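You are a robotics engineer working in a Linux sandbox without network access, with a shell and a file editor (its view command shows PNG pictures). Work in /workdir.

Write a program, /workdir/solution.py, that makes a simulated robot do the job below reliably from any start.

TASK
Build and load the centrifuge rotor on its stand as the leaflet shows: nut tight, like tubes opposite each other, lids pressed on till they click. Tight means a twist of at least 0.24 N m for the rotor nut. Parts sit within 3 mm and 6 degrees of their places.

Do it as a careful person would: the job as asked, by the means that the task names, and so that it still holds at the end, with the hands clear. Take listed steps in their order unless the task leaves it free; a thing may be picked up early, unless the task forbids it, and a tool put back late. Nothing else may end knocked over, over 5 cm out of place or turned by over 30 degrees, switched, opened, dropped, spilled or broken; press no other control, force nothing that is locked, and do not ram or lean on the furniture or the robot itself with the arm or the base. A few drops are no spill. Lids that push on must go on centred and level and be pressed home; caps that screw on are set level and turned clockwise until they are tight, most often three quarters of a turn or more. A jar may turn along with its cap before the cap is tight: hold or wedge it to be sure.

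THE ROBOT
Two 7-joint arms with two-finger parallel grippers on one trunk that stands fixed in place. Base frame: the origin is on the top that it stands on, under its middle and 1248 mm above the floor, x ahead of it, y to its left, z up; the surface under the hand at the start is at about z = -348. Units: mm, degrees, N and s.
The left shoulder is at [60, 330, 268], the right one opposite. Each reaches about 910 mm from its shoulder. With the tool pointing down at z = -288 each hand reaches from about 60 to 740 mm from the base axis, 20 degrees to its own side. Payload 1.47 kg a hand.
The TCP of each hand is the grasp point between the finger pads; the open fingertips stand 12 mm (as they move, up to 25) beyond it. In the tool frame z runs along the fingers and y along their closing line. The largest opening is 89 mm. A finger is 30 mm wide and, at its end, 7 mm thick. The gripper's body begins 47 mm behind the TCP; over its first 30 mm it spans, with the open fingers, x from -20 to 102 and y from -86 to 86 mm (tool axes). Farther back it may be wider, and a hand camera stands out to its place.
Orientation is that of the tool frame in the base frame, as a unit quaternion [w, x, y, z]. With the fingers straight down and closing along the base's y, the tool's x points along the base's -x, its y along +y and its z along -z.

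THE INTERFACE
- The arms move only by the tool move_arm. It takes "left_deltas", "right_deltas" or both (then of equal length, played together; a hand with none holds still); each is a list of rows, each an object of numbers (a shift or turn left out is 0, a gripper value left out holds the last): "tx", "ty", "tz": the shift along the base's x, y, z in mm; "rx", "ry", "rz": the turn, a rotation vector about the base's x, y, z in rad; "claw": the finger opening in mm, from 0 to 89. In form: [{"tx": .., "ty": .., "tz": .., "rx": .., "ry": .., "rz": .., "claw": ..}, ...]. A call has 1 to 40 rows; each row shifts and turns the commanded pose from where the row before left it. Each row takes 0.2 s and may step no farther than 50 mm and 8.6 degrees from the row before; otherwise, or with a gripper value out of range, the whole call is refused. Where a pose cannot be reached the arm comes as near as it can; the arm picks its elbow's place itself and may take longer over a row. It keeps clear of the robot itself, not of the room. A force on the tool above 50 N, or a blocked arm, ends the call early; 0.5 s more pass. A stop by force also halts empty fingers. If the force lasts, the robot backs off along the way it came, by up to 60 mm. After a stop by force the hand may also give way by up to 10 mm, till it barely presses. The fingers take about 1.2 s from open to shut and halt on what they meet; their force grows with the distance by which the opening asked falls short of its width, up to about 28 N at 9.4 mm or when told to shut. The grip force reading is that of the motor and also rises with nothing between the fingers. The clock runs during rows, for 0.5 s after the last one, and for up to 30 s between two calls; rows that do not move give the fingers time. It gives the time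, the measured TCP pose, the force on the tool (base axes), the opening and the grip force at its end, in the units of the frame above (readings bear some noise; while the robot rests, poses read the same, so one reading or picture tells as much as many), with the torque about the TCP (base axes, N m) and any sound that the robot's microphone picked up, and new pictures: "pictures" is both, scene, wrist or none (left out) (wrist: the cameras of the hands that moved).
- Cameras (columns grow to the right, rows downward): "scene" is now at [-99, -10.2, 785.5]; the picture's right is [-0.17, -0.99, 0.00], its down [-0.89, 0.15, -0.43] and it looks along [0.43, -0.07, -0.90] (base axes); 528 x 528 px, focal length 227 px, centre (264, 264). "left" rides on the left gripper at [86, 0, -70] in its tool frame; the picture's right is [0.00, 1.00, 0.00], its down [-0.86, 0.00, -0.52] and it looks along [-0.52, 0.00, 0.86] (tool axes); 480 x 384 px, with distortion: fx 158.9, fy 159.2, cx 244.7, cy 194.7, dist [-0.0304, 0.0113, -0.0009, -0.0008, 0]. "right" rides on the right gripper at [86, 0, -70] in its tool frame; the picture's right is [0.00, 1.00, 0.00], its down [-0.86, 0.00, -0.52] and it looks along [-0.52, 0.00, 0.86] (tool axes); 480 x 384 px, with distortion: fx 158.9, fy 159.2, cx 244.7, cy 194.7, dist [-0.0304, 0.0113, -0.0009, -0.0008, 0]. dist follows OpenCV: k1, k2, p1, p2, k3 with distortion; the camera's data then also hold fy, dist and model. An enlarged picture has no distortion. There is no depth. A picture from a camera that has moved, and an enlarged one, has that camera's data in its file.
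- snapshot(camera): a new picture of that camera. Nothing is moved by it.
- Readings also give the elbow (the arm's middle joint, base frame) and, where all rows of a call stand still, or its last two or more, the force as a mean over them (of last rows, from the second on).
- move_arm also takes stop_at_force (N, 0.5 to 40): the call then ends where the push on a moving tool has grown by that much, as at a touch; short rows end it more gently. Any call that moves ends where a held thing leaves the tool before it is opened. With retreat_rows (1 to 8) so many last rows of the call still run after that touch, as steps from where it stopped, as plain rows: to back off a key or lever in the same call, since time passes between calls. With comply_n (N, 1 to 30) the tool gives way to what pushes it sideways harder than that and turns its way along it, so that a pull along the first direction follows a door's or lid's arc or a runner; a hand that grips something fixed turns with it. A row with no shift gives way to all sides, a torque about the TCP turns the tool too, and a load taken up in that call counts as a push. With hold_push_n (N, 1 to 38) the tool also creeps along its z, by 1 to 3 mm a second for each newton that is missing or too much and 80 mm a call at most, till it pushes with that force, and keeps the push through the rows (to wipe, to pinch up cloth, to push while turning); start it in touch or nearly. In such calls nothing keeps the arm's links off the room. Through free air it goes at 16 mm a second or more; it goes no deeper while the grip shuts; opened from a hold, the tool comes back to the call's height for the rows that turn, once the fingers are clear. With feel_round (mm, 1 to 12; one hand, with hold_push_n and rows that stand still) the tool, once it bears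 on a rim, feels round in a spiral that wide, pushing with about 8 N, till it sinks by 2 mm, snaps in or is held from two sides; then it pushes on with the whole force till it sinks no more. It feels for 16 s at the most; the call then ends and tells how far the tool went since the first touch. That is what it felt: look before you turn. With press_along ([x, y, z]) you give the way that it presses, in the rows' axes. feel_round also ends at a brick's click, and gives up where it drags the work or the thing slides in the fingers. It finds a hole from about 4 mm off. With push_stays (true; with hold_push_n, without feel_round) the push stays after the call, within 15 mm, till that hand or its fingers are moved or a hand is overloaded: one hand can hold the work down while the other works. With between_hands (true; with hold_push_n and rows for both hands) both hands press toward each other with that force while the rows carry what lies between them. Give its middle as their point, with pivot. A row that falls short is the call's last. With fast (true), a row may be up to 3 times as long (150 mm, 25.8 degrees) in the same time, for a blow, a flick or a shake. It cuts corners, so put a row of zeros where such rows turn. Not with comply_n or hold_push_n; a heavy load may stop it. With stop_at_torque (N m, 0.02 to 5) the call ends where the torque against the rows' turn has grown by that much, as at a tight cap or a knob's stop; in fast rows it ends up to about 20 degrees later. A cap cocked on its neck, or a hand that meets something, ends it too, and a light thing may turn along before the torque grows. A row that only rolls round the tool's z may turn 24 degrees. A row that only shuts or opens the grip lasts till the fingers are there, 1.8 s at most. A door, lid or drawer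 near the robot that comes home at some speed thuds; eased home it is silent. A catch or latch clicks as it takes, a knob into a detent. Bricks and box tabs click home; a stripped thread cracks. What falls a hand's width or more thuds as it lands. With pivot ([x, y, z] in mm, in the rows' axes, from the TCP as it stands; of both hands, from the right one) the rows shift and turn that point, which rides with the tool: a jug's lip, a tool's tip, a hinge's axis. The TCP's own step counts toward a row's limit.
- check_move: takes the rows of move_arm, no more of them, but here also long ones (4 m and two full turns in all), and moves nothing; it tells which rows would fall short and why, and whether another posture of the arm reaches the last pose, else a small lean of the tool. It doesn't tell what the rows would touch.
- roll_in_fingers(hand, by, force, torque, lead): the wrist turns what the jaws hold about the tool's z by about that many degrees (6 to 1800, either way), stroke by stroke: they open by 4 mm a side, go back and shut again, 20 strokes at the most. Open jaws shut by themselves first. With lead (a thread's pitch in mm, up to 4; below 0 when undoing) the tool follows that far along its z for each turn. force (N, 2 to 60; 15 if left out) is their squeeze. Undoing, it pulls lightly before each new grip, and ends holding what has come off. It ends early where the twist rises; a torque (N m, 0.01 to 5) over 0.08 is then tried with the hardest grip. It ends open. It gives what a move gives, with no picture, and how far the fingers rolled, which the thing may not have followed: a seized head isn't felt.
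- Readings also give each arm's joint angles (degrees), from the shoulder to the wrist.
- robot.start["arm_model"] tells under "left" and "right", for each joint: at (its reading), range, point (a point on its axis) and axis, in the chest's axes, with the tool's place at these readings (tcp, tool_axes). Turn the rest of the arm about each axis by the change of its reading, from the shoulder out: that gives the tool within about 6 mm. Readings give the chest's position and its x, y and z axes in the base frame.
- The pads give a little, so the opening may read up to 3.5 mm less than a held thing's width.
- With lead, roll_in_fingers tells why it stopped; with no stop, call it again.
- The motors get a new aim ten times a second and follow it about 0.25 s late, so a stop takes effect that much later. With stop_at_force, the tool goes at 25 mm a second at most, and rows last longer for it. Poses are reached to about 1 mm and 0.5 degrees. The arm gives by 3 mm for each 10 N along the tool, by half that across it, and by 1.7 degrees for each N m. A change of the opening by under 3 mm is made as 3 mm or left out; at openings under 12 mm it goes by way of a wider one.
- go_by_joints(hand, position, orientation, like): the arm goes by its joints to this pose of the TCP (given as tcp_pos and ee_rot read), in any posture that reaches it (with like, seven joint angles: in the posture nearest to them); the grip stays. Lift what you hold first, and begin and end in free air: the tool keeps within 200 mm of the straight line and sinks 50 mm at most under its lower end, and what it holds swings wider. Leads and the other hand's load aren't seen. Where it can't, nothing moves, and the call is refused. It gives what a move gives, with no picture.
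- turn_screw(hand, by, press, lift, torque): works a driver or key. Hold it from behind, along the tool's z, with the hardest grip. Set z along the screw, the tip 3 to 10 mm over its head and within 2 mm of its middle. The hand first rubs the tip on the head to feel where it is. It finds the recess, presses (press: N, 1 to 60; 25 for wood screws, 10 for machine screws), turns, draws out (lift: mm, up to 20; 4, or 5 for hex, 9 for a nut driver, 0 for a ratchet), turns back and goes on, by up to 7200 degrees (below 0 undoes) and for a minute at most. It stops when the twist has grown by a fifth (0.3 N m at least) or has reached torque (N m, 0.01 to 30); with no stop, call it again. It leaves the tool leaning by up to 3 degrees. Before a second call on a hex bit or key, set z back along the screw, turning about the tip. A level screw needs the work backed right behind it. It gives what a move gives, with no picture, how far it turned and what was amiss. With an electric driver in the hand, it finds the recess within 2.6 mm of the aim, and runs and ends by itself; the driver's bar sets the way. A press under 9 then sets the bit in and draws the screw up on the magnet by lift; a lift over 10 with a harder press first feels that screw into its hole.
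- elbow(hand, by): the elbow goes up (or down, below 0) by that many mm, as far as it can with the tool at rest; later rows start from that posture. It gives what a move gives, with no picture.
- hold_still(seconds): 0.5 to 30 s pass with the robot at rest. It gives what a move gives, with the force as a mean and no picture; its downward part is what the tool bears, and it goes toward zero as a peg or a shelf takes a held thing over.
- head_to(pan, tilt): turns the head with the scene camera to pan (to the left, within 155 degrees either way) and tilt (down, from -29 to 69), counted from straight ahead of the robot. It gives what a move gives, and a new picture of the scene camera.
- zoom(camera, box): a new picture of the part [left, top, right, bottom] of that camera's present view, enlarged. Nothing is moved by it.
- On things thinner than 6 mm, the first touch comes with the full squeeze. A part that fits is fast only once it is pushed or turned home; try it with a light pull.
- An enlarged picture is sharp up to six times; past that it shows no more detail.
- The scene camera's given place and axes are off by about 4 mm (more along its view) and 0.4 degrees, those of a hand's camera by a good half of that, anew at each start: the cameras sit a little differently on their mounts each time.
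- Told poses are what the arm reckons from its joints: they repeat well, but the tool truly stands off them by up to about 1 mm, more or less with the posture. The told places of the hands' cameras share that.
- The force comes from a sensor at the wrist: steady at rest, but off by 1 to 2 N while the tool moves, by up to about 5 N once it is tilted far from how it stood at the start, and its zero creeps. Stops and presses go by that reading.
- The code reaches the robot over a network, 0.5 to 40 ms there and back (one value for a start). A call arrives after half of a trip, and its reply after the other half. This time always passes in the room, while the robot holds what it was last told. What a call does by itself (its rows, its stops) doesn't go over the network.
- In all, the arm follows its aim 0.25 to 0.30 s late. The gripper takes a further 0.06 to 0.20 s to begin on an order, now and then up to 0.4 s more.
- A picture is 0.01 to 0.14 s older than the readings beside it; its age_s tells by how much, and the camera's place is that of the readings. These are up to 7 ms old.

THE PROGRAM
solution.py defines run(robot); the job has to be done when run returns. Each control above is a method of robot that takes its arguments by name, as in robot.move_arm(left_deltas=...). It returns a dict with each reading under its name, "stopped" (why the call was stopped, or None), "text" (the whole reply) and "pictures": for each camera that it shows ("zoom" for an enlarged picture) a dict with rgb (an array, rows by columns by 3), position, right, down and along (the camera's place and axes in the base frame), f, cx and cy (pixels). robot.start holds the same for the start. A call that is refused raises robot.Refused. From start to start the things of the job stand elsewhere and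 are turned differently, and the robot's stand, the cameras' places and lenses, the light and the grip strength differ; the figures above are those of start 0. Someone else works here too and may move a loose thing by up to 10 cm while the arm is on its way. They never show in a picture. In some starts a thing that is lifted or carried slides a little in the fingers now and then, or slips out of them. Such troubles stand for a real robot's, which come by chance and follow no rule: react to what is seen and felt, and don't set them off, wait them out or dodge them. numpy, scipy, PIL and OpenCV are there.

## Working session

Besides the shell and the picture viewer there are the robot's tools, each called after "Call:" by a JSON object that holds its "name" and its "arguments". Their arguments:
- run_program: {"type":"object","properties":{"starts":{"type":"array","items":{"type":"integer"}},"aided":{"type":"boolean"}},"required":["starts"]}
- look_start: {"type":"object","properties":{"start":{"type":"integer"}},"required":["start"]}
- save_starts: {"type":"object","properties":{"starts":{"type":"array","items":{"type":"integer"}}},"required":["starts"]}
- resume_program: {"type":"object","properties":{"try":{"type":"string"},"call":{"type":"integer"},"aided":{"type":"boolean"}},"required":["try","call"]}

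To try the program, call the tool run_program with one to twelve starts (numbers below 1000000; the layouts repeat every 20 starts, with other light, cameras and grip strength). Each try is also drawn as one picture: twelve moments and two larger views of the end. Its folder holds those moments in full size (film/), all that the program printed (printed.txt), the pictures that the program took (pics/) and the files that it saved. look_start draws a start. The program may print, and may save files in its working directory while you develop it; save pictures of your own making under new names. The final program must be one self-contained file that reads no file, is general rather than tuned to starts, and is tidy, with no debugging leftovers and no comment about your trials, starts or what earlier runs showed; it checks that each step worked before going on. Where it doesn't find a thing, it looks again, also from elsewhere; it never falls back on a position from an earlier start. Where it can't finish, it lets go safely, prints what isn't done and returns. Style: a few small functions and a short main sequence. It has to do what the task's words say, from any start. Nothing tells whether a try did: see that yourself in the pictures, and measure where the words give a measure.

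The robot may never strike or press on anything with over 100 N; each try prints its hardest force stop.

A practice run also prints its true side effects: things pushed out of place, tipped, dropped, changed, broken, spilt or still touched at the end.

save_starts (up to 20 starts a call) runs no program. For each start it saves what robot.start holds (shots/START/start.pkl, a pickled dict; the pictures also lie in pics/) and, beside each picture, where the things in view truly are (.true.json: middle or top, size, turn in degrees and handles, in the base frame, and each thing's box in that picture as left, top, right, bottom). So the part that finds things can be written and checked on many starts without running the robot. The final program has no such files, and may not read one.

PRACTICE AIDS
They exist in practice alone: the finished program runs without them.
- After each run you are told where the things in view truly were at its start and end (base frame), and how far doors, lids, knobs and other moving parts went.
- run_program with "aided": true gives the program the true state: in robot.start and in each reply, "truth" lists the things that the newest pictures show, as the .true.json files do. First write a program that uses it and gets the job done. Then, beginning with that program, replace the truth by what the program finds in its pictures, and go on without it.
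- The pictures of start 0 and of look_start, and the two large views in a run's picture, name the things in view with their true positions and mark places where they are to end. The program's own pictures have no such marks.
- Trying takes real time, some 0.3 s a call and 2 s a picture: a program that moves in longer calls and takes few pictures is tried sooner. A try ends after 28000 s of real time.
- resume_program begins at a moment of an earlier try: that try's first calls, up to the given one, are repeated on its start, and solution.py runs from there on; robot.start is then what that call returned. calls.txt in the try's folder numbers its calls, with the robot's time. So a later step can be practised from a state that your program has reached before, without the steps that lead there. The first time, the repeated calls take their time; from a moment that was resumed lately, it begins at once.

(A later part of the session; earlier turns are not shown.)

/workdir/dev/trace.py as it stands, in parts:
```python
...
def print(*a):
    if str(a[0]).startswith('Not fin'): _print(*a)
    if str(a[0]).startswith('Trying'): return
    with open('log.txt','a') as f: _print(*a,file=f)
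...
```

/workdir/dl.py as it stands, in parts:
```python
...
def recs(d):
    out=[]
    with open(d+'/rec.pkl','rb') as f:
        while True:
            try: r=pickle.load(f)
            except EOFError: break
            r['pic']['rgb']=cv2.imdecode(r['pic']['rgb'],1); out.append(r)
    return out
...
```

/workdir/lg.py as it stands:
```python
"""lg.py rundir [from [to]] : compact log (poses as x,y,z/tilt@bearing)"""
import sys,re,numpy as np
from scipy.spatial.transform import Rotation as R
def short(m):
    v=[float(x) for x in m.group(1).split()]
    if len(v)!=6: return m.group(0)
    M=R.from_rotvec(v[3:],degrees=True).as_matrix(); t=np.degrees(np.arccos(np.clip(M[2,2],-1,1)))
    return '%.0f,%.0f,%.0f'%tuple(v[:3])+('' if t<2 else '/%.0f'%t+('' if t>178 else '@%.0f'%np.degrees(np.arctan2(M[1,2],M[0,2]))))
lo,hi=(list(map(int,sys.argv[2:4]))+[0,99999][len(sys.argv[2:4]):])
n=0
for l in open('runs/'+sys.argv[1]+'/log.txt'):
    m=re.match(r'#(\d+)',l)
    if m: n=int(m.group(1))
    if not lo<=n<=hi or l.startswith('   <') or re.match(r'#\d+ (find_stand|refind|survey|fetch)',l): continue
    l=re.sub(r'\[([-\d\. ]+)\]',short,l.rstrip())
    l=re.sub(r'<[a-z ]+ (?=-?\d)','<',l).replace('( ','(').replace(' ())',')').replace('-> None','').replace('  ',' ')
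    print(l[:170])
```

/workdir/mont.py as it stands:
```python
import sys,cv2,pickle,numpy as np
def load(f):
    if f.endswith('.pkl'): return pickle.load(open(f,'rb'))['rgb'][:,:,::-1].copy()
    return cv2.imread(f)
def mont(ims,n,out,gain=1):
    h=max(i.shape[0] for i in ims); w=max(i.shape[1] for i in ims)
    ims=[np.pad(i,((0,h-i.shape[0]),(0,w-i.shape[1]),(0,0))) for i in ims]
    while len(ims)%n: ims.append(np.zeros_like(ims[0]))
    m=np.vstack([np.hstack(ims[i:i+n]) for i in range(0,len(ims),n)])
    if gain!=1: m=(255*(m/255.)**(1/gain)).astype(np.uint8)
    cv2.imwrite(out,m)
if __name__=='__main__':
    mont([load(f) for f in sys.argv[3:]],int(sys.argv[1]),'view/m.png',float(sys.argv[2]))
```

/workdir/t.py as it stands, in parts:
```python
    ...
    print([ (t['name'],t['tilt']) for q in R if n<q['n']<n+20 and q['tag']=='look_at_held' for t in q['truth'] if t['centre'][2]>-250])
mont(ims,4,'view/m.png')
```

```bash
cd /workdir && for s in 4 6 13 15 17 19 5 8; do echo "--- $s"; grep -E 'lower_into_seat.*\[lid|snap|reach_over .*lid' runs/018_start$s/log.txt | sed -E 's/\[[-0-9. ]+\]//' | cut -c1-70 | tr '\n' ';'; echo; n=$(grep -E 'reach_over .*lid' runs/018_start$s/log.txt | head -1 | sed -E 's/#([0-9]+).*/\1/'); [ -n "$n" ] && awk -v n=$n '($1>=n-15 && $1<=n-11 && $2=="move_arm") || ($1>=n && $1<=n+2)' runs/018_start$s/state.txt | cut -c1-92; done
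```

```text
--- 4
#672 lower_into_seat (left [lid] ) ->  short -1.6;#673   move_arm: heard: snap;#708 lower_into_seat (left [lid] ) ->  short -0.9;#722 reach_over ( [lid] 53 16) -> (left 3.64) ;#723   move_arm: heard: snap;#755 lower_into_seat (left [lid] ) ->  short -1.2;#756   move_arm: heard: snap;#794 lower_into_seat (left [lid] ) ->  short -1.4;#795   move_arm: heard: snap;
707 move_arm lower_into_seat 1069.7 [379.0, -26.3, -177.3] 50.1 27.3 [-0.5, 0.5, -0.2] [386.
708 move_arm lower_into_seat 1071.0 [378.9, -26.1, -186.0] 50.1 27.0 [-0.6, 0.6, 1.0] [386.6
709 move_arm  1073.5 [380.0, -27.4, -186.2] 50.1 26.7 [-5.0, 3.9, 19.1] [386.6, -500.3, 30.3
710 move_arm  1075.3 [379.7, -27.1, -185.8] 65.1 0.2 [-0.6, 0.5, 0.3] [386.6, -500.3, 30.2] 
711 move_arm  1076.5 [378.9, -25.4, -150.6] 65.1 0.0 [-0.6, 0.4, -0.1] [386.6, -500.3, 30.2]
722 move_arm reach_over 1088.9 [381.0, -26.5, -156.5] 15.9 0.1 [-1.1, 0.5, 1.0] [386.6, -500
723 move_arm press_home 1094.2 [385.3, -30.9, -158.2] 11.1 4.8 [-5.9, 7.0, 38.7] [386.6, -50
724 move_arm press_home 1094.9 [380.6, -26.7, -145.6] 15.9 0.0 [-0.8, 0.4, 0.3] [386.6, -500
--- 6
#658 lower_into_seat (left [lid] ) ->  short -1.2;#672 reach_over ( [lid] 53 16) -> (left 2.30) ;#673   move_arm: heard: snap;#703 lower_into_seat (left [lid] ) ->  short -0.9;#704   move_arm: heard: snap;#737 lower_into_seat (left [lid] ) ->  short -1.3;#738   move_arm: heard: snap;#794 lower_into_seat (left [lid] ) ->  short -0.9;#795   move_arm: heard: snap;
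657 move_arm lower_into_seat 1016.1 [585.1, 65.9, -178.1] 50.8 27.7 [0.5, -0.2, -0.5] [384.4
658 move_arm lower_into_seat 1017.4 [585.1, 65.5, -185.5] 50.8 27.5 [0.8, -0.2, -0.1] [384.3
659 move_arm  1020.0 [590.4, 64.1, -186.8] 50.8 27.8 [-3.5, 3.2, 20.0] [384.4, -501.0, 31.4]
660 move_arm  1022.4 [590.3, 64.0, -185.8] 64.8 0.0 [0.6, 0.1, -0.1] [384.3, -501.0, 31.3] 8
661 move_arm  1023.7 [585.4, 66.3, -154.3] 64.8 0.0 [0.9, 0.2, -0.2] [384.3, -501.0, 31.3] 8
672 move_arm reach_over 1035.6 [587.3, 64.6, -156.4] 15.8 0.0 [0.4, 0.2, 0.0] [384.3, -501.0
673 move_arm press_home 1040.2 [604.9, 59.2, -158.3] 15.5 5.6 [3.3, 1.7, 37.8] [384.4, -501.
674 move_arm press_home 1041.0 [586.5, 65.7, -157.4] 16.6 0.1 [0.5, 0.3, -0.3] [384.4, -501.
--- 13
#785 lower_into_seat (left [lid] ) ->  short -0.9;#799 reach_over ( [lid] 53 16) -> (left 2.40) ;#800   move_arm: heard: snap;#829 lower_into_seat (left [lid] ) ->  short -1.2;#830   move_arm: heard: snap;#862 lower_into_seat (left [lid] ) ->  short -1.1;#863   move_arm: heard: snap;#899 lower_into_seat (right [lid] ) ->  short -1.5;#900   move_arm: heard: snap;
784 move_arm lower_into_seat 1163.7 [326.5, -61.3, -176.0] 50.4 27.3 [1.2, 0.3, -0.4] [379.4
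785 move_arm lower_into_seat 1165.0 [326.3, -61.1, -184.5] 50.4 26.8 [0.9, 0.4, 0.8] [379.4,
786 move_arm  1167.6 [327.5, -63.0, -185.6] 50.4 27.1 [-1.9, 5.1, 18.8] [379.4, -499.8, 31.7
787 move_arm  1170.0 [327.8, -62.8, -184.6] 64.4 0.0 [0.6, 0.5, -0.1] [379.4, -499.9, 31.6] 
788 move_arm  1171.1 [325.4, -61.0, -149.2] 64.4 0.0 [0.7, 0.4, -0.3] [379.4, -499.9, 31.6] 
799 move_arm reach_over 1183.3 [327.3, -62.1, -156.5] 16.4 0.0 [0.4, 0.4, 0.8] [379.4, -499.
800 move_arm press_home 1188.5 [334.5, -63.0, -162.3] 21.6 13.1 [0.4, 11.5, 41.1] [379.4, -4
801 move_arm press_home 1189.4 [326.4, -62.3, -151.6] 10.4 0.1 [0.6, 0.2, -0.3] [379.5, -499
--- 15
#719 lower_into_seat (left [lid] ) ->  short -0.7;#733 reach_over ( [lid] 53 16) -> (left 2.06) ;#734   move_arm: heard: snap;#765   move_arm: heard: snap;#765 lower_into_seat (left [lid] ) ->  short -2.3;#797 lower_into_seat (left [lid] ) ->  short -1.0;#798   move_arm: heard: snap;#831 lower_into_seat (left [lid] ) ->  short -1.0;#832   move_arm: heard: snap;
718 move_arm lower_into_seat 1088.7 [376.1, 103.7, -177.5] 49.6 27.3 [0.0, -0.6, 0.3] [389.6
719 move_arm lower_into_seat 1090.0 [375.9, 103.6, -184.9] 49.6 27.2 [0.0, -0.8, 1.7] [389.6
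720 move_arm  1092.6 [377.2, 102.8, -185.3] 49.6 27.5 [-3.4, 0.6, 19.4] [389.6, -500.5, 30.3
721 move_arm  1094.3 [376.8, 103.2, -185.0] 64.6 0.0 [0.1, -0.8, 0.6] [389.6, -500.5, 30.3] 
722 move_arm  1095.7 [375.6, 104.3, -148.5] 64.6 0.0 [0.1, -0.8, 0.6] [389.6, -500.5, 30.3] 
733 move_arm reach_over 1108.0 [378.2, 102.9, -156.4] 16.0 0.0 [-0.4, -0.3, 1.6] [389.6, -50
734 move_arm press_home 1112.6 [381.1, 101.8, -158.9] 15.4 4.3 [-5.0, 3.6, 38.3] [389.7, -50
735 move_arm press_home 1113.4 [377.3, 103.0, -144.1] 13.4 0.0 [-0.1, -0.5, 0.2] [389.6, -50
--- 17
#790 lower_into_seat (left [lid] ) ->  short -0.8;#804 reach_over ( [lid] 53 16) -> (left 0.52) ;#805   move_arm: heard: snap;#836   move_arm: heard: snap;#836 lower_into_seat (left [lid] ) ->  short -2.4;#871 lower_into_seat (right [lid] ) ->  short -1.1;#872   move_arm: heard: snap;#906 lower_into_seat (right [lid] ) ->  short -1.2;#907   move_arm: heard: snap;
789 move_arm lower_into_seat 1146.8 [383.1, -104.9, -175.7] 50.4 26.4 [-0.5, -0.4, -0.4] [38
790 move_arm lower_into_seat 1148.1 [383.1, -104.5, -183.2] 50.4 26.9 [-0.7, -0.4, 0.5] [380
791 move_arm  1150.6 [384.8, -109.3, -184.6] 50.4 26.3 [-3.7, 1.5, 19.3] [380.1, -499.5, 30.
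792 move_arm  1152.9 [384.6, -109.4, -183.4] 65.2 0.1 [-0.5, -0.6, 0.0] [380.1, -499.5, 30.8
793 move_arm  1154.3 [382.4, -103.4, -150.4] 65.2 0.1 [-0.4, -0.4, -0.1] [380.1, -499.5, 30.
804 move_arm reach_over 1166.5 [383.3, -106.0, -156.7] 16.4 0.1 [-1.0, -0.5, 2.6] [380.1, -4
805 move_arm press_home 1171.6 [388.0, -113.6, -157.9] 15.1 3.0 [-4.9, 3.1, 37.0] [380.1, -4
806 move_arm press_home 1172.4 [383.4, -105.0, -149.1] 13.7 0.0 [-0.6, -0.4, -0.3] [380.1, -
--- 19
#682 lower_into_seat (left [lid] ) ->  short -1.2;#683   move_arm: heard: snap;#715 lower_into_seat (left [lid] ) ->  short -0.6;#716   move_arm: heard: snap;#749 lower_into_seat (left [lid] ) ->  short -0.9;#763 reach_over ( [lid] 53 16) -> (left 3.46) ;#764   move_arm: heard: snap;#794 lower_into_seat (left [lid] ) ->  short -1.2;#795   move_arm: heard: snap;
748 move_arm lower_into_seat 1086.5 [448.8, 112.1, -178.4] 50.9 27.1 [0.4, 0.1, -0.5] [436.9
749 move_arm lower_into_seat 1087.8 [448.8, 113.1, -186.4] 50.9 27.2 [0.5, 0.1, 0.6] [436.9,
750 move_arm  1090.3 [452.6, 111.4, -187.4] 50.9 27.8 [-2.3, 1.7, 19.5] [436.9, -500.5, 30.6
751 move_arm  1092.5 [452.7, 111.6, -186.0] 64.8 0.0 [0.0, 0.2, -0.1] [436.9, -500.5, 30.5] 
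752 move_arm  1093.7 [448.7, 113.3, -152.0] 64.8 0.1 [0.1, -0.2, -0.2] [436.9, -500.5, 30.5]
763 move_arm reach_over 1105.4 [449.3, 113.2, -156.8] 15.6 0.0 [0.2, 0.1, 1.4] [436.9, -500.
764 move_arm press_home 1109.9 [455.0, 109.9, -157.9] 15.6 4.3 [-5.3, 3.2, 37.7] [436.9, -50
765 move_arm press_home 1110.7 [449.7, 112.9, -145.4] 13.7 0.1 [0.4, -0.2, -0.1] [436.9, -50
--- 5
#1453 lower_into_seat (left [lid] ) ->  short -1.0;#1454   move_arm: heard: snap;#1485 lower_into_seat (left [lid] ) ->  short -1.2;#1486   move_arm: heard: snap;#1522 lower_into_seat (right [lid] ) ->  short -1.0;#1523   move_arm: heard: snap;#1555 lower_into_seat (right [lid] ) ->  short -1.5;#1556   move_arm: heard: snap;
--- 8
#706 lower_into_seat (left [lid] ) ->  short -0.9;#707   move_arm: heard: snap;#739 lower_into_seat (left [lid] ) ->  short -1.3;#740   move_arm: heard: snap;#772 lower_into_seat (left [lid] ) ->  short -1.1;#773   move_arm: heard: snap;#805 lower_into_seat (left [lid] ) ->  short -1.0;#806   move_arm: heard: snap;
```

```bash
cd /workdir && tail -30 runs/010_start0/printed.txt | cut -c1-220; tail -12 runs/010_start0/calls.txt | cut -c1-200
```

```text
t2 lifted [255.9 279.6 290.6] F [-0.5, 0.2, -0.2] Tq [-0.04, -0.05, -0.01] w 33.6 27.7 []
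leg [ True] [ 78.  22. -26. 158.  74.  10. -75.] [ 81.7  22.4 -29.6 157.4  75.5  11.3 -76.3] 575.5
leg [ True] [ 69.  25. -16. 146.  34.  12.  -8.] [ 67.   25.2 -14.3 145.9  32.3  11.4  -6.6] 577.6
leg [ True] [ 53.  34.   0. 126.   0.  20.  53.] [ 53.1  33.5   0.  126.1  -0.5  20.3  53.4] 579.5
t2 down(exp 164.1) [344.4 -49.2 164. ] F [-0.6, 0.5, 1.3] Tq [-0.01, -0.02, -0.01] w 33.6 27.8 ['stopped in row 25 (left hand): the force on the tool changed by as much as was asked; the ']
t2 open [344.4 -49.2 163.9] F [-0.3, 0.3, 0.3] Tq [-0.05, -0.01, 0.0] w 46.0 0.1 []
  TRUE wide culture tube [344.0, -48.0, -251.0] 41.0 0 [ 39. 154.]
leg [ True] [ 61.  26. -10. 144.  22.  12.  14.] [ 59.7  25.4  -9.3 144.2  20.4  11.5  15.9] 591.5
leg [ True] [ 58.  20. -11. 157.  49.   5. -30.] [ 56.5  19.7  -9.7 157.4  46.6   4.5 -28.4] 593.1
leg [ True] [ 23.  18.  13. 163.  78.  -4. -87.] [ 21.4  17.7  14.7 164.   75.5  -4.6 -84.2] 595.0
leg [ True] [  -1.   19.   11.  159.  122.   -4. -172.] [   2.9   18.4    8.9  160.4  115.3   -3.  -163.6] 597.2
t3 grip [263.7 354.9 134.9] F [-0.6, 0.4, 0.2] Tq [-0.06, -0.04, 0.0] w 21.3 28.1 []
t3 lifted [263.3 354.8 290.6] F [-0.2, 0.3, -0.3] Tq [-0.03, 0.01, 0.0] w 21.3 27.7 []
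leg [ True] [ 68.  22. -24. 157.  69.   9. -67.] [ 64.8  21.1 -21.6 157.   67.8   8.4 -66.8] 606.4
leg [ True] [ 67.  30. -18. 136.  31.  17.  -3.] [ 65.1  30.1 -16.2 135.9  29.8  17.2  -2.6] 608.4
leg [ True] [ 53.  46.   0. 101.   0.  33.  53.] [ 53.   46.   -0.2 100.9   0.   33.2  52.8] 610.2
t3 down(exp 164.9) [ 408.4 -127.7  169. ] F [0.1, -0.3, 0.5] Tq [-0.04, -0.03, 0.0] w 21.3 27.6 ['stopped in row 25 (left hand): the force on the tool changed by as much as was asked; the ']
t3 open [ 407.4 -127.6  169. ] F [-0.4, 0.2, 0.0] Tq [-0.02, -0.01, -0.01] w 34.0 0.0 []
  TRUE slim culture tube [407.0, -127.0, -249.0] 151.0 0 [ 39. 158.]
[('rotor stand', [415.0, -56.0, -284.0]), ('rotor yoke', [415.0, -56.0, -250.0]), ('rotor bucket', [422.0, 16.0, -274.0]), ('wide bore adapter', [344.0, -48.0, -266.0]), ('wide culture tube', [344.0, -48.0, -251.0]), ('r
l0 grip [565.   47.9  50.1] F [-0.2, 0.2, 0.3] Tq [-0.01, 0.01, 0.01] w 50.7 26.6 []
l0 lifted [567.2  48.3 289.9] F [-0.1, 0.0, -0.1] Tq [0.01, 0.03, -0.01] w 50.7 27.3 []
l0 down(exp 168.1) [422.   15.4 165.1] F [-0.2, 0.1, -0.4] Tq [-0.01, 0.01, 0.0] w 50.7 27.0 ['stopped in row 14 (left hand): the force on the tool changed by as much as was asked; the ']
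  TRUE bucket lid [422.0, 15.0, -206.0] -149.0 0 [115. 168.]
push20 [422.3  13.8 161.5] F [-6.2, 5.7, 19.5] Tq [0.24, 0.09, -0.05] w 50.7 26.9 ['heard: snap']
  TRUE bucket lid [423.0, 14.0, -210.0] -149.0 1 [111. 166.]
push35 [426.1  14.7 143.3] F [-6.8, 9.8, 35.2] Tq [0.37, 0.21, 0.0] w 50.7 27.1 []
  TRUE bucket lid [423.0, 14.0, -210.0] -149.0 1 [111. 165.]
l0 open [425.   14.8 143.4] F [-0.1, 0.2, 0.2] Tq [-0.02, 0.01, 0.0] w 61.9 0.2 []
  TRUE bucket lid [422.0, 15.0, -209.0] -149.0 0 [112. 165.]
323 638.9 s zoom
324 642.4 s move_arm
325 642.4 s snapshot
326 645.0 s move_arm
327 645.0 s snapshot
328 647.5 s move_arm
329 647.5 s snapshot
330 649.5 s move_arm
331 650.8 s move_arm
332 650.8 s zoom
333 651.9 s move_arm
334 651.9 s snapshot
```

```bash
cd /workdir && export OMP_NUM_THREADS=1 OPENBLAS_NUM_THREADS=1 && grep -E '^#(1[4-9][0-9]|2[0-3][0-9]) (look_at_held|measure|lower_into|fetch|approach)|calibrate' runs/018_start19/log.txt | cut -c1-230;  awk '$1>=166 && $1<=184 && $2=="move_arm"' runs/018_start19/state.txt | awk '{print $1,$3,$13,$14,$15,$16,$18,$19,$20}'; python3 show.py runs/018_start19 3 165-166 178-179 222-224; grep -h 'lower_into_seat.*yoke' runs/018_*/log.txt runs/015_*/log.txt | sed -E 's/.*short//' | tr '\n' ' '
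```

```text
#47 calibrate (left [ 526.34  102.35 -346.52    0.     -0.      0.  ]) -> None corr [ 2.52  0.6  -1.   -0.2  -0.27  0.18] stand [ 520.58  107.66 -349.35    0.      0.     -4.52] edge 186.3
#94 calibrate (right [ 520.58  107.66 -349.35    0.      0.     -4.52]) -> None corr [-1.56 -0.54  1.78  0.17  0.13 -0.43] stand [ 521.68  107.41 -347.99    0.      0.     -4.29] edge 186.6
#142 approach ( right <yoke [ 602.37 -126.09 -348.74    0.      0.     -4.97] r0.64> [  0.     0.    20.07 180.     0.     0.  ]) -> <yoke [ 601.57 -125.64 -349.05    0.      0.     -4.97] r0.60> 
#144 fetch ( (<yoke [ 602.37 -126.09 -348.74    0.      0.     -4.97] r0.64>) [yoke]) -> right <yoke [ -0.32   0.    20.45 179.77  -0.12   0.16] r0.00> w72.0 q[23. 79. -2. 78.  5. 23. 23.]
#152 look_at_held (right) -> None <yoke [ -0.25   0.53  19.79 179.77  -0.12   0.14] r0.55>
#153 measure ( right [stand] (5 5 0.70)) -> <stand [ 521.72  107.3  -348.13    0.      0.     -4.32] r0.72> nominal [ 521.68  107.41 -347.99    0.      0.     -4.29]
#157 lower_into_seat (right [yoke] [ 521.72  107.3  -264.13    0.      0.     -4.32]) ->  short 17.3
#165 look_at_held (right) -> None <yoke [ -0.46   0.54  19.5  179.65  -0.17   0.2 ] r0.55>
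#166 measure ( right [stand] (5 5 0.70)) -> <stand [ 521.88  107.45 -348.12    0.      0.     -4.25] r0.71> nominal [ 521.68  107.41 -347.99    0.      0.     -4.29]
#170 lower_into_seat (right [yoke] [ 521.88  107.45 -264.12    0.      0.     -4.25]) ->  short 18.8
#178 look_at_held (right) -> None <yoke [ -0.77   0.3   19.89 179.58  -0.     0.12] r0.56>
#179 measure ( right [stand] (5 5 0.70)) -> <stand [ 521.53  107.51 -348.2     0.      0.     -4.18] r0.71> nominal [ 521.68  107.41 -347.99    0.      0.     -4.29]
#183 lower_into_seat (right [yoke] [ 521.53  107.51 -264.2     0.      0.     -4.18]) ->  short 17.4
#192 look_at_held (right) -> None <yoke [ -0.31   0.54  19.42 179.51  -0.07   0.43] r0.59>
#210 approach ( right <yoke [ 601.57 -125.64 -349.05    0.      0.     -4.97] r1.00> [  0.     0.    20.07 127.28 127.28   0.  ]) -> <yoke [ 601.36 -125.79 -348.58    0.      0.     85.01] r0.63> 
#212 fetch ( (<yoke [ 601.57 -125.64 -349.05    0.      0.     -4.97] r1.00>) [yoke]) -> right <yoke [   0.57    0.     19.88 -179.91    0.17    0.38] r0.00> w72.0 q[ 10.  80.  12.  77. -28.  26. -48.]
#220 look_at_held (right) -> None <yoke [  -0.12    1.6    19.83 -179.93    0.07    0.47] r0.61>
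#221 measure ( right [stand] (5 5 0.70)) -> <stand [ 521.67  107.4  -347.98    0.      0.     -4.19] r0.72> nominal [ 521.68  107.41 -347.99    0.      0.     -4.29]
#225 lower_into_seat (right [yoke] [ 521.67  107.4  -263.98    0.      0.     85.81]) ->  short -0.4
#229 measure ( right [yoke] (4 4 6)) -> <yoke [ 521.83  107.46 -264.59    0.      0.     85.75] r0.60> nominal [ 521.67  107.4  -263.98    0.      0.     85.81]
167 lower_into_seat [522.4, 107.2, -149.3] 72.0 [0.2, 0.0, -3.6]
168 lower_into_seat [522.1, 107.8, -189.4] 72.0 [0.2, 0.0, -3.7]
169 lower_into_seat [522.3, 108.1, -196.1] 72.0 [0.1, -0.2, -3.8]
170 lower_into_seat [521.9, 108.4, -225.8] 72.0 [-0.8, -0.6, -2.8]
177 217.7 110.6, -150.6] 72.0 27.9 0.1, -3.7] 
180 lower_into_seat [521.7, 107.5, -150.9] 72.0 [0.3, 0.2, -3.7]
181 lower_into_seat [522.7, 107.6, -188.5] 72.0 [0.1, 0.4, -3.7]
182 lower_into_seat [522.4, 107.4, -195.6] 72.0 [0.5, -0.5, -3.6]
183 lower_into_seat [521.5, 107.7, -226.9] 72.0 [0.2, -0.1, -3.6]
165 look_at_held tcp [ 487.1  110.3 -151.3] yaw -4.4 rotor yoke [485.0, 110.0, -156.0] 86.0 0
166 measure tcp [ 487.1  110.3 -151.3] yaw -4.4 rotor yoke [485.0, 110.0, -156.0] 86.0 0
178 look_at_held tcp [ 487.5  110.6 -150.6] yaw -4.4 rotor yoke [486.0, 111.0, -156.0] 86.0 0
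179 measure tcp [ 487.5  110.6 -150.6] yaw -4.4 rotor yoke [486.0, 111.0, -156.0] 86.0 0
 -0.3  -0.3  -0.6  -0.8  -0.5  -0.7  18.3  -0.3  17.3  18.8  17.4  -0.4  -0.3  -0.5  -0.5  17.8  -0.1 
```

```bash
cd /workdir && export OMP_NUM_THREADS=1 OPENBLAS_NUM_THREADS=1 && awk '$1>=744 && $1<=760' runs/018_start6/state.txt | cut -c1-90; python3 lg.py 018_start13 440 600; awk '$1>=483 && $1<=490 || $1>=505 && $1<=508 || $1>=523 && $1<=525' runs/018_start13/state.txt | cut -c1-90; python3 - <<'E'
from dl import *
ims=[]
for d,ns in (('018_start6',range(744,776)),('018_start13',range(480,560))):
    for r in recs('runs/'+d):
        if r['n'] in ns and r['tag']=='approach':
            im=r['pic']['rgb'][:,:,::-1].copy(); im=(255*(im/255.)**0.7).astype(np.uint8); cv2.putText(im,f"{d[9:]} {r['n']}",(4,14),0,.5,(0,255,255),1); ims.append(im)
mont(ims[:12],4,'view/m.png')
E
```

```text
744 move_arm fetch 1130.1 [515.7, 134.0, -141.0] 67.0 0.1 [0.4, 0.6, -0.7] [384.4, -500.9,
745 go_by_joints approach 1131.0 [515.9, 134.2, -89.4] 67.0 0.0 [0.6, 0.5, -0.6] [384.4, -
746 go_by_joints approach 1132.1 [515.5, 134.2, -37.3] 67.0 0.0 [0.5, 0.5, -0.5] [384.4, -
747 go_by_joints approach 1133.8 [522.2, 156.4, -29.1] 67.0 0.0 [0.8, -0.4, -0.1] [384.4, 
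748 go_by_joints approach 1135.6 [472.3, 253.5, -38.1] 67.0 0.1 [0.7, 0.3, -0.4] [384.4, -
749 go_by_joints approach 1137.2 [314.5, 314.2, -37.4] 67.0 0.0 [0.1, 0.4, -0.5] [384.4, -
750 go_by_joints approach 1139.0 [265.5, 314.4, -102.4] 67.0 0.0 [0.1, 0.5, -0.4] [384.3, 
751 go_by_joints approach 1140.1 [216.1, 314.8, -167.5] 67.0 0.1 [0.2, 0.6, -0.5] [384.3, 
752 move_arm approach 1140.9 [215.2, 313.4, -167.6] 67.0 0.0 [0.4, 0.7, -0.4] [384.4, -500
753 zoom approach None None None None None None None None None
754 move_arm approach 1142.3 [215.8, 314.4, -258.0] 67.0 0.3 [0.4, 0.8, -0.3] [384.3, -500
755 zoom approach None None None None None None None None None
756 move_arm approach 1143.2 [214.1, 313.7, -269.8] 67.0 0.0 [0.2, 0.6, -0.7] [384.4, -500
757 move_arm approach 1144.6 [213.7, 314.4, -282.4] 67.0 0.1 [0.1, 0.6, -0.5] [384.4, -500
758 move_arm fetch 1146.1 [214.1, 314.3, -282.3] 67.0 0.1 [0.1, 0.5, -0.6] [384.4, -500.9,
759 go_by_joints approach 1147.1 [213.5, 315.0, -232.8] 67.0 0.0 [0.2, 0.3, -0.5] [384.4, 
760 go_by_joints approach 1148.1 [214.4, 314.1, -184.4] 67.0 0.1 [0.4, 0.8, -0.4] [384.4, 
#452 approach (left <315,290,-348 r0.50> 0,0,110/180) -> <315,291,-349 r0.55>
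#454  move_arm: stopped in row 8 (left hand): the held thing left the tool; the commanded pose is now the measured one
#454 !! the wide adapter slipped out of the fingers
#463 suspects ( wide adapter) -> (<174,200,-327/90@0 r0.53> <249,173,-251/180 r0.13> <184,182,-251/180 r0.11> <224,214,-347 r0.10>)
#477 examine (<174,200,-327/90@0 r0.53>) (<271,176,-328/90@171 r0.62>)
#489 !! something is in the way of the fingers at the wide adapter
#508 !! something is in the way of the fingers at the wide adapter
#525 !! something is in the way of the fingers at the wide adapter
#544 approach (left <270,176,-328/90@170 r0.50> 11,0,62/60@-180) -> <271,177,-328/90@170 r0.43>
#558 look_at_held (left) <-60,-0,-21/60@0 r0.69>
#562 put_down (left 538,-25,-327/90@60 ) 
#577 approach (left <538,-25,-327/90@60 r1.00> 12,0,71/105@-180) -> <536,-24,-328/90@60 r0.58>
#590 look_at_held (left) <-66,0,31/105@-0 r0.70>
#595 put_down (left 562,17,-347 ) 
483 go_by_joints approach 775.8 [209.4, 186.6, -167.4] 56.0 0.0 [-0.2, 1.4, -0.6] [378.7, 
484 move_arm approach 776.6 [209.5, 186.7, -167.1] 56.0 0.1 [0.1, 1.3, -0.4] [378.7, -500.
485 zoom approach None None None None None None None None None
486 move_arm approach 778.2 [208.5, 186.1, -268.7] 56.0 0.1 [1.2, 1.3, 1.4] [378.7, -500.9
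487 zoom approach None None None None None None None None None
488 move_arm approach 779.1 [208.8, 187.3, -280.3] 56.0 0.3 [0.9, 1.6, 0.9] [378.7, -500.9
489 move_arm approach 780.4 [210.3, 187.0, -287.5] 56.0 0.1 [0.0, 1.5, -0.8] [378.7, -500.
490 go_by_joints fetch 781.6 [209.9, 187.1, -235.5] 56.0 0.1 [-0.1, 1.3, -0.9] [378.7, -50
505 move_arm approach 798.7 [379.6, 499.2, 33.3] 56.0 0.1 [0.6, 0.5, -0.5] [208.5, 187.6, 
506 zoom approach None None None None None None None None None
507 move_arm approach 799.8 [379.5, 499.2, 33.3] 56.0 0.0 [0.5, 0.7, -0.5] [209.6, 186.9, 
508 move_arm approach 801.6 [379.6, 499.2, 33.3] 56.0 0.1 [0.5, 0.6, -0.4] [209.7, 187.9, 
523 zoom approach None None None None None None None None None
524 move_arm approach 818.5 [379.6, 499.2, 33.3] 56.0 0.0 [0.7, 0.7, -0.6] [210.1, 186.8, 
525 move_arm approach 820.6 [379.6, 499.2, 33.3] 56.0 0.1 [0.5, 0.5, -0.5] [209.2, 186.3, 
```

View /workdir/view/m.png

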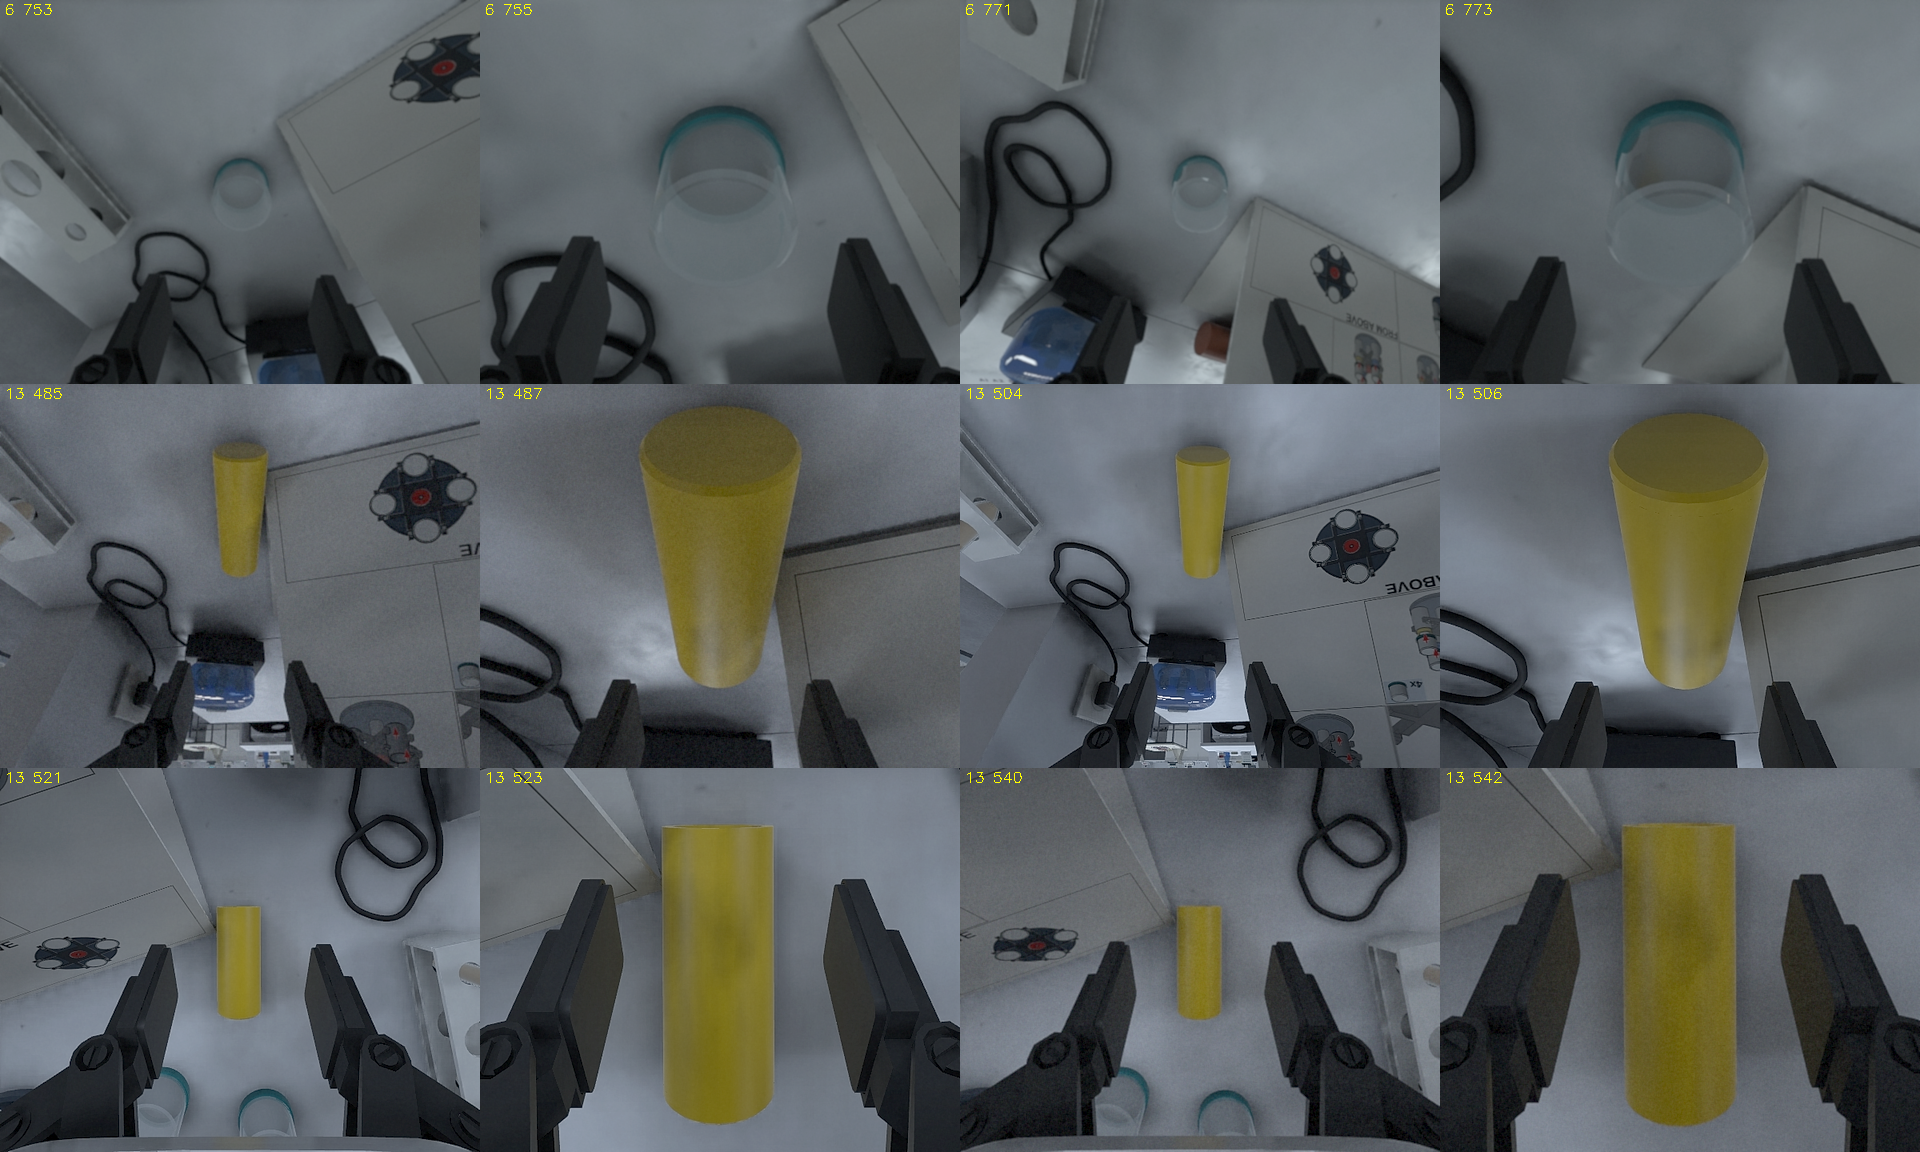

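```bash
cd /workdir && export OMP_NUM_THREADS=1 OPENBLAS_NUM_THREADS=1 && python3 lg.py 018_start1 170 | grep -v refused | cut -c1-200; grep -c refused runs/018_start1/log.txt; grep -A22 ' survey' runs/018_start18/log.txt | grep bucket | cut -c1-90; grep -E 'fetch.*bucket' runs/018_start18/log.txt | cut -c1-330; python3 - <<'E'
from dl import *
ims=[]
for d,ns in (('018_start18',range(258,272)),('018_start1',range(300,345))):
    for r in recs('runs/'+d):
        if r['n'] in ns:
            print(d,r['n'],r['tag'],[(t['centre'],t['tilt']) for t in r['truth'] if 'rotor bucket' in t['name']])
            im=r['pic']['rgb'][:,:,::-1].copy(); im=(255*(im/255.)**0.7).astype(np.uint8); cv2.putText(im,f"{d[9:]} {r['n']}",(4,14),0,.5,(0,255,255),1); ims.append(im)
mont(ims[:8],4,'view/m.png')
E
```

```text
#170 look_at_held (right) <-1,1,20/180 r0.50>
#171 measure (right [stand] (5 5 0.70)) -> <188,-2,-1 r0.58> nominal 188,-2,-0
#175 lower_into_seat (right [yoke] 188,-2,83) -> short -0.3
#179 measure (right [yoke] (4 4 6)) -> <188,-2,83 r0.53> nominal 188,-2,83
== step 1 nut at call 179
#196 approach (left <348,481,-0 r0.78> 0,0,28/180) -> <349,480,0 r0.81>
#208 look_at_held (left) <-0,-0,28/180 r0.78>
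#209 measure (left [stand] (5 5 0.70)) -> <187,-1,0 r0.85> nominal 186,-1,0
#213 lower_into_seat (left [nut] 187,-1,112) -> short -0.1
#217 measure (left [nut] (4 4 13.50)) -> <186,-1,121 r0.77> nominal 187,-1,112
#225 reach_over ([nut] 11.50 46) -> (left 0.13)
#226  roll_in_fingers: fingers rolled: 1070.0 | strokes: 7
#227  roll_in_fingers: fingers rolled: 900.0 | strokes: 6
#228  roll_in_fingers: fingers rolled: 196.0 | strokes: 4 | stopped: the twist at the wrist rose to the torque asked for
#230 tighten ([nut]) 
#232 measure (left [nut] (4 4 6)) -> <186,-1,113 r0.77> nominal 186,-1,112
== step 2 bucket at call 232
#245 approach (left <371,365,-0 r0.79> 0,0,97/180) -> <370,365,0 r0.69>
#255 look_at_held (left) <-0,-0,97/180 r0.69>
#256 measure (left [yoke] (5 5 0.70)) -> <186,-1,83 r0.62> nominal 187,-1,84
#260 lower_into_seat (left [bucket] 257,7,29) -> short 0.4
#264 measure (left [bucket] (4 4 6)) -> <258,7,30 r0.68> nominal 257,7,29
== step 3 bucket at call 264
#277 approach (left <247,406,-1 r0.62> 0,0,101/160@150) -> <247,407,-0 r0.63>
#288 look_at_held (left) <33,-0,94/160@180 r0.82>
#289 measure (left [yoke] (5 5 0.70)) -> <187,-0,84 r0.65> nominal 187,-1,84
#294 lower_into_seat (left [bucket] 116,-9,30) -> short 2.0
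#298 measure (left [bucket] (4 4 6)) -> <114,-10,29 r0.57> nominal 116,-9,30
== step 4 bucket at call 298
#315 !! the bucket is not where it was
#323 !! the left arm finds no way to [161. 467. 97.]
#333 approach (left <161,467,-0 r0.77> 0,0,101/160@90) -> <160,466,-0 r0.69>
#335  move_arm: stopped in row 8 (left hand): the held thing left the tool; the commanded pose is now the measured one
#335 !! the bucket slipped out of the fingers
#347 !! the right arm finds no way to [112. 224. 98.]
#350 !! the right arm finds no way to [112. 224. 96.]
#357 !! the right arm finds no way to [112. 224. 100.]
#358 !! the right arm finds no way to [112. 224. 100.]
#359 !! the right arm finds no way to [112. 224. 100.]
#363 !! the right arm finds no way to [112. 224. 96.]
#367 !! the right arm finds no way to [112. 224. 100.]
#368 !! the right arm finds no way to [112. 224. 98.]
#374 !! the right arm finds no way to [112. 224. 96.]
#379 !! the right arm finds no way to [112. 224. 96.]
#380 !! the right arm finds no way to [112. 224. 98.]
Not finished: the bucket could not be put in its place. Still to be put on the rotor: bucket, bucket, slim adapter, slim adapter, wide adapter, wide adapter, slim tube, s
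68
   <bucket [ 562.9  -335.69 -348.77    0.      0.    103.08] r0.61>
   <bucket [ 254.45 -210.6  -348.62    0.      0.     87.19] r0.57>
   <bucket [ 295.72 -324.32 -348.6     0.      0.    174.65] r0.55>
   <bucket [ 254.83  -59.48 -348.81    0.      0.     27.77] r0.25> extra
   <bucket [ 188.25 -425.71 -348.83    0.      0.    167.39] r0.55>
#242 fetch ( (<bucket [ 562.9  -335.69 -348.77    0.      0.    103.08] r0.61> <bucket [ 254.45 -210.6  -348.62    0.      0.     87.19] r0.57> <bucket [ 294.13 -325.01 -349.5     0.      0.    157.46] r0.56> <bucket [ 188.25 -425.71 -348.83    0.      0.    167.39] r0.55>) [bucket]) -> right <bucket [   0.2     0.     96.91 -10
#289 fetch ( (<bucket [ 253.87 -209.93 -349.01    0.      0.     87.09] r0.64> <bucket [ 188.25 -425.71 -348.83    0.      0.    167.39] r0.55> <bucket [ 254.83  -59.48 -348.81    0.      0.     27.77] r0.25>) [bucket]) -> left <bucket [  -0.11    0.     97.06  127.1  -127.46   -0.  ] r0.00> w48.0 q[ 54.  67.  17.  90. -34.  28.
#577 fetch ( (<bucket [ 284.96 -388.18 -350.21    0.      0.    166.29] r0.64> <bucket [ 188.25 -425.71 -348.83    0.      0.    167.39] r0.55>) [bucket]) -> right <bucket [ -1.08   0.    96.83 127.33 126.85   0.49] r0.00> w48.0 q[-43.  63.  30. 152.  44. -41.  40.]
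#609 fetch ( (<bucket [ 188.25 -425.71 -348.83    0.      0.    167.39] r0.55>) [bucket]) -> right <bucket [  34.47    0.     94.7    20.66 -158.75   -3.57] r0.00> w48.0 q[-22.  55.  12. 148.  79. -15. -91.]
018_start18 258 measure [([306.0, 66.0, -274.0], 0), ([255.0, -209.0, -304.0], 0), ([296.0, -323.0, -304.0], 0)]
018_start18 268 approach [([306.0, 66.0, -274.0], 0), ([255.0, -209.0, -304.0], 0), ([296.0, -323.0, -304.0], 0), ([189.0, -425.0, -304.0], 0)]
018_start18 270 approach [([306.0, 66.0, -274.0], 0), ([255.0, -209.0, -304.0], 0), ([288.0, -384.0, -304.0], 0), ([189.0, -425.0, -304.0], 0)]
018_start1 313 approach [([111.0, 225.0, 44.0], 0), ([258.0, 7.0, 74.0], 0), ([115.0, -11.0, 74.0], 0)]
018_start1 315 approach [([111.0, 225.0, 44.0], 0), ([258.0, 7.0, 74.0], 0), ([115.0, -11.0, 74.0], 0)]
018_start1 329 approach [([160.0, 467.0, 44.0], 0), ([111.0, 225.0, 44.0], 0), ([258.0, 7.0, 74.0], 0), ([115.0, -11.0, 74.0], 0)]
018_start1 331 approach [([160.0, 467.0, 44.0], 0), ([111.0, 225.0, 44.0], 0), ([258.0, 7.0, 74.0], 0), ([115.0, -11.0, 74.0], 0)]
```

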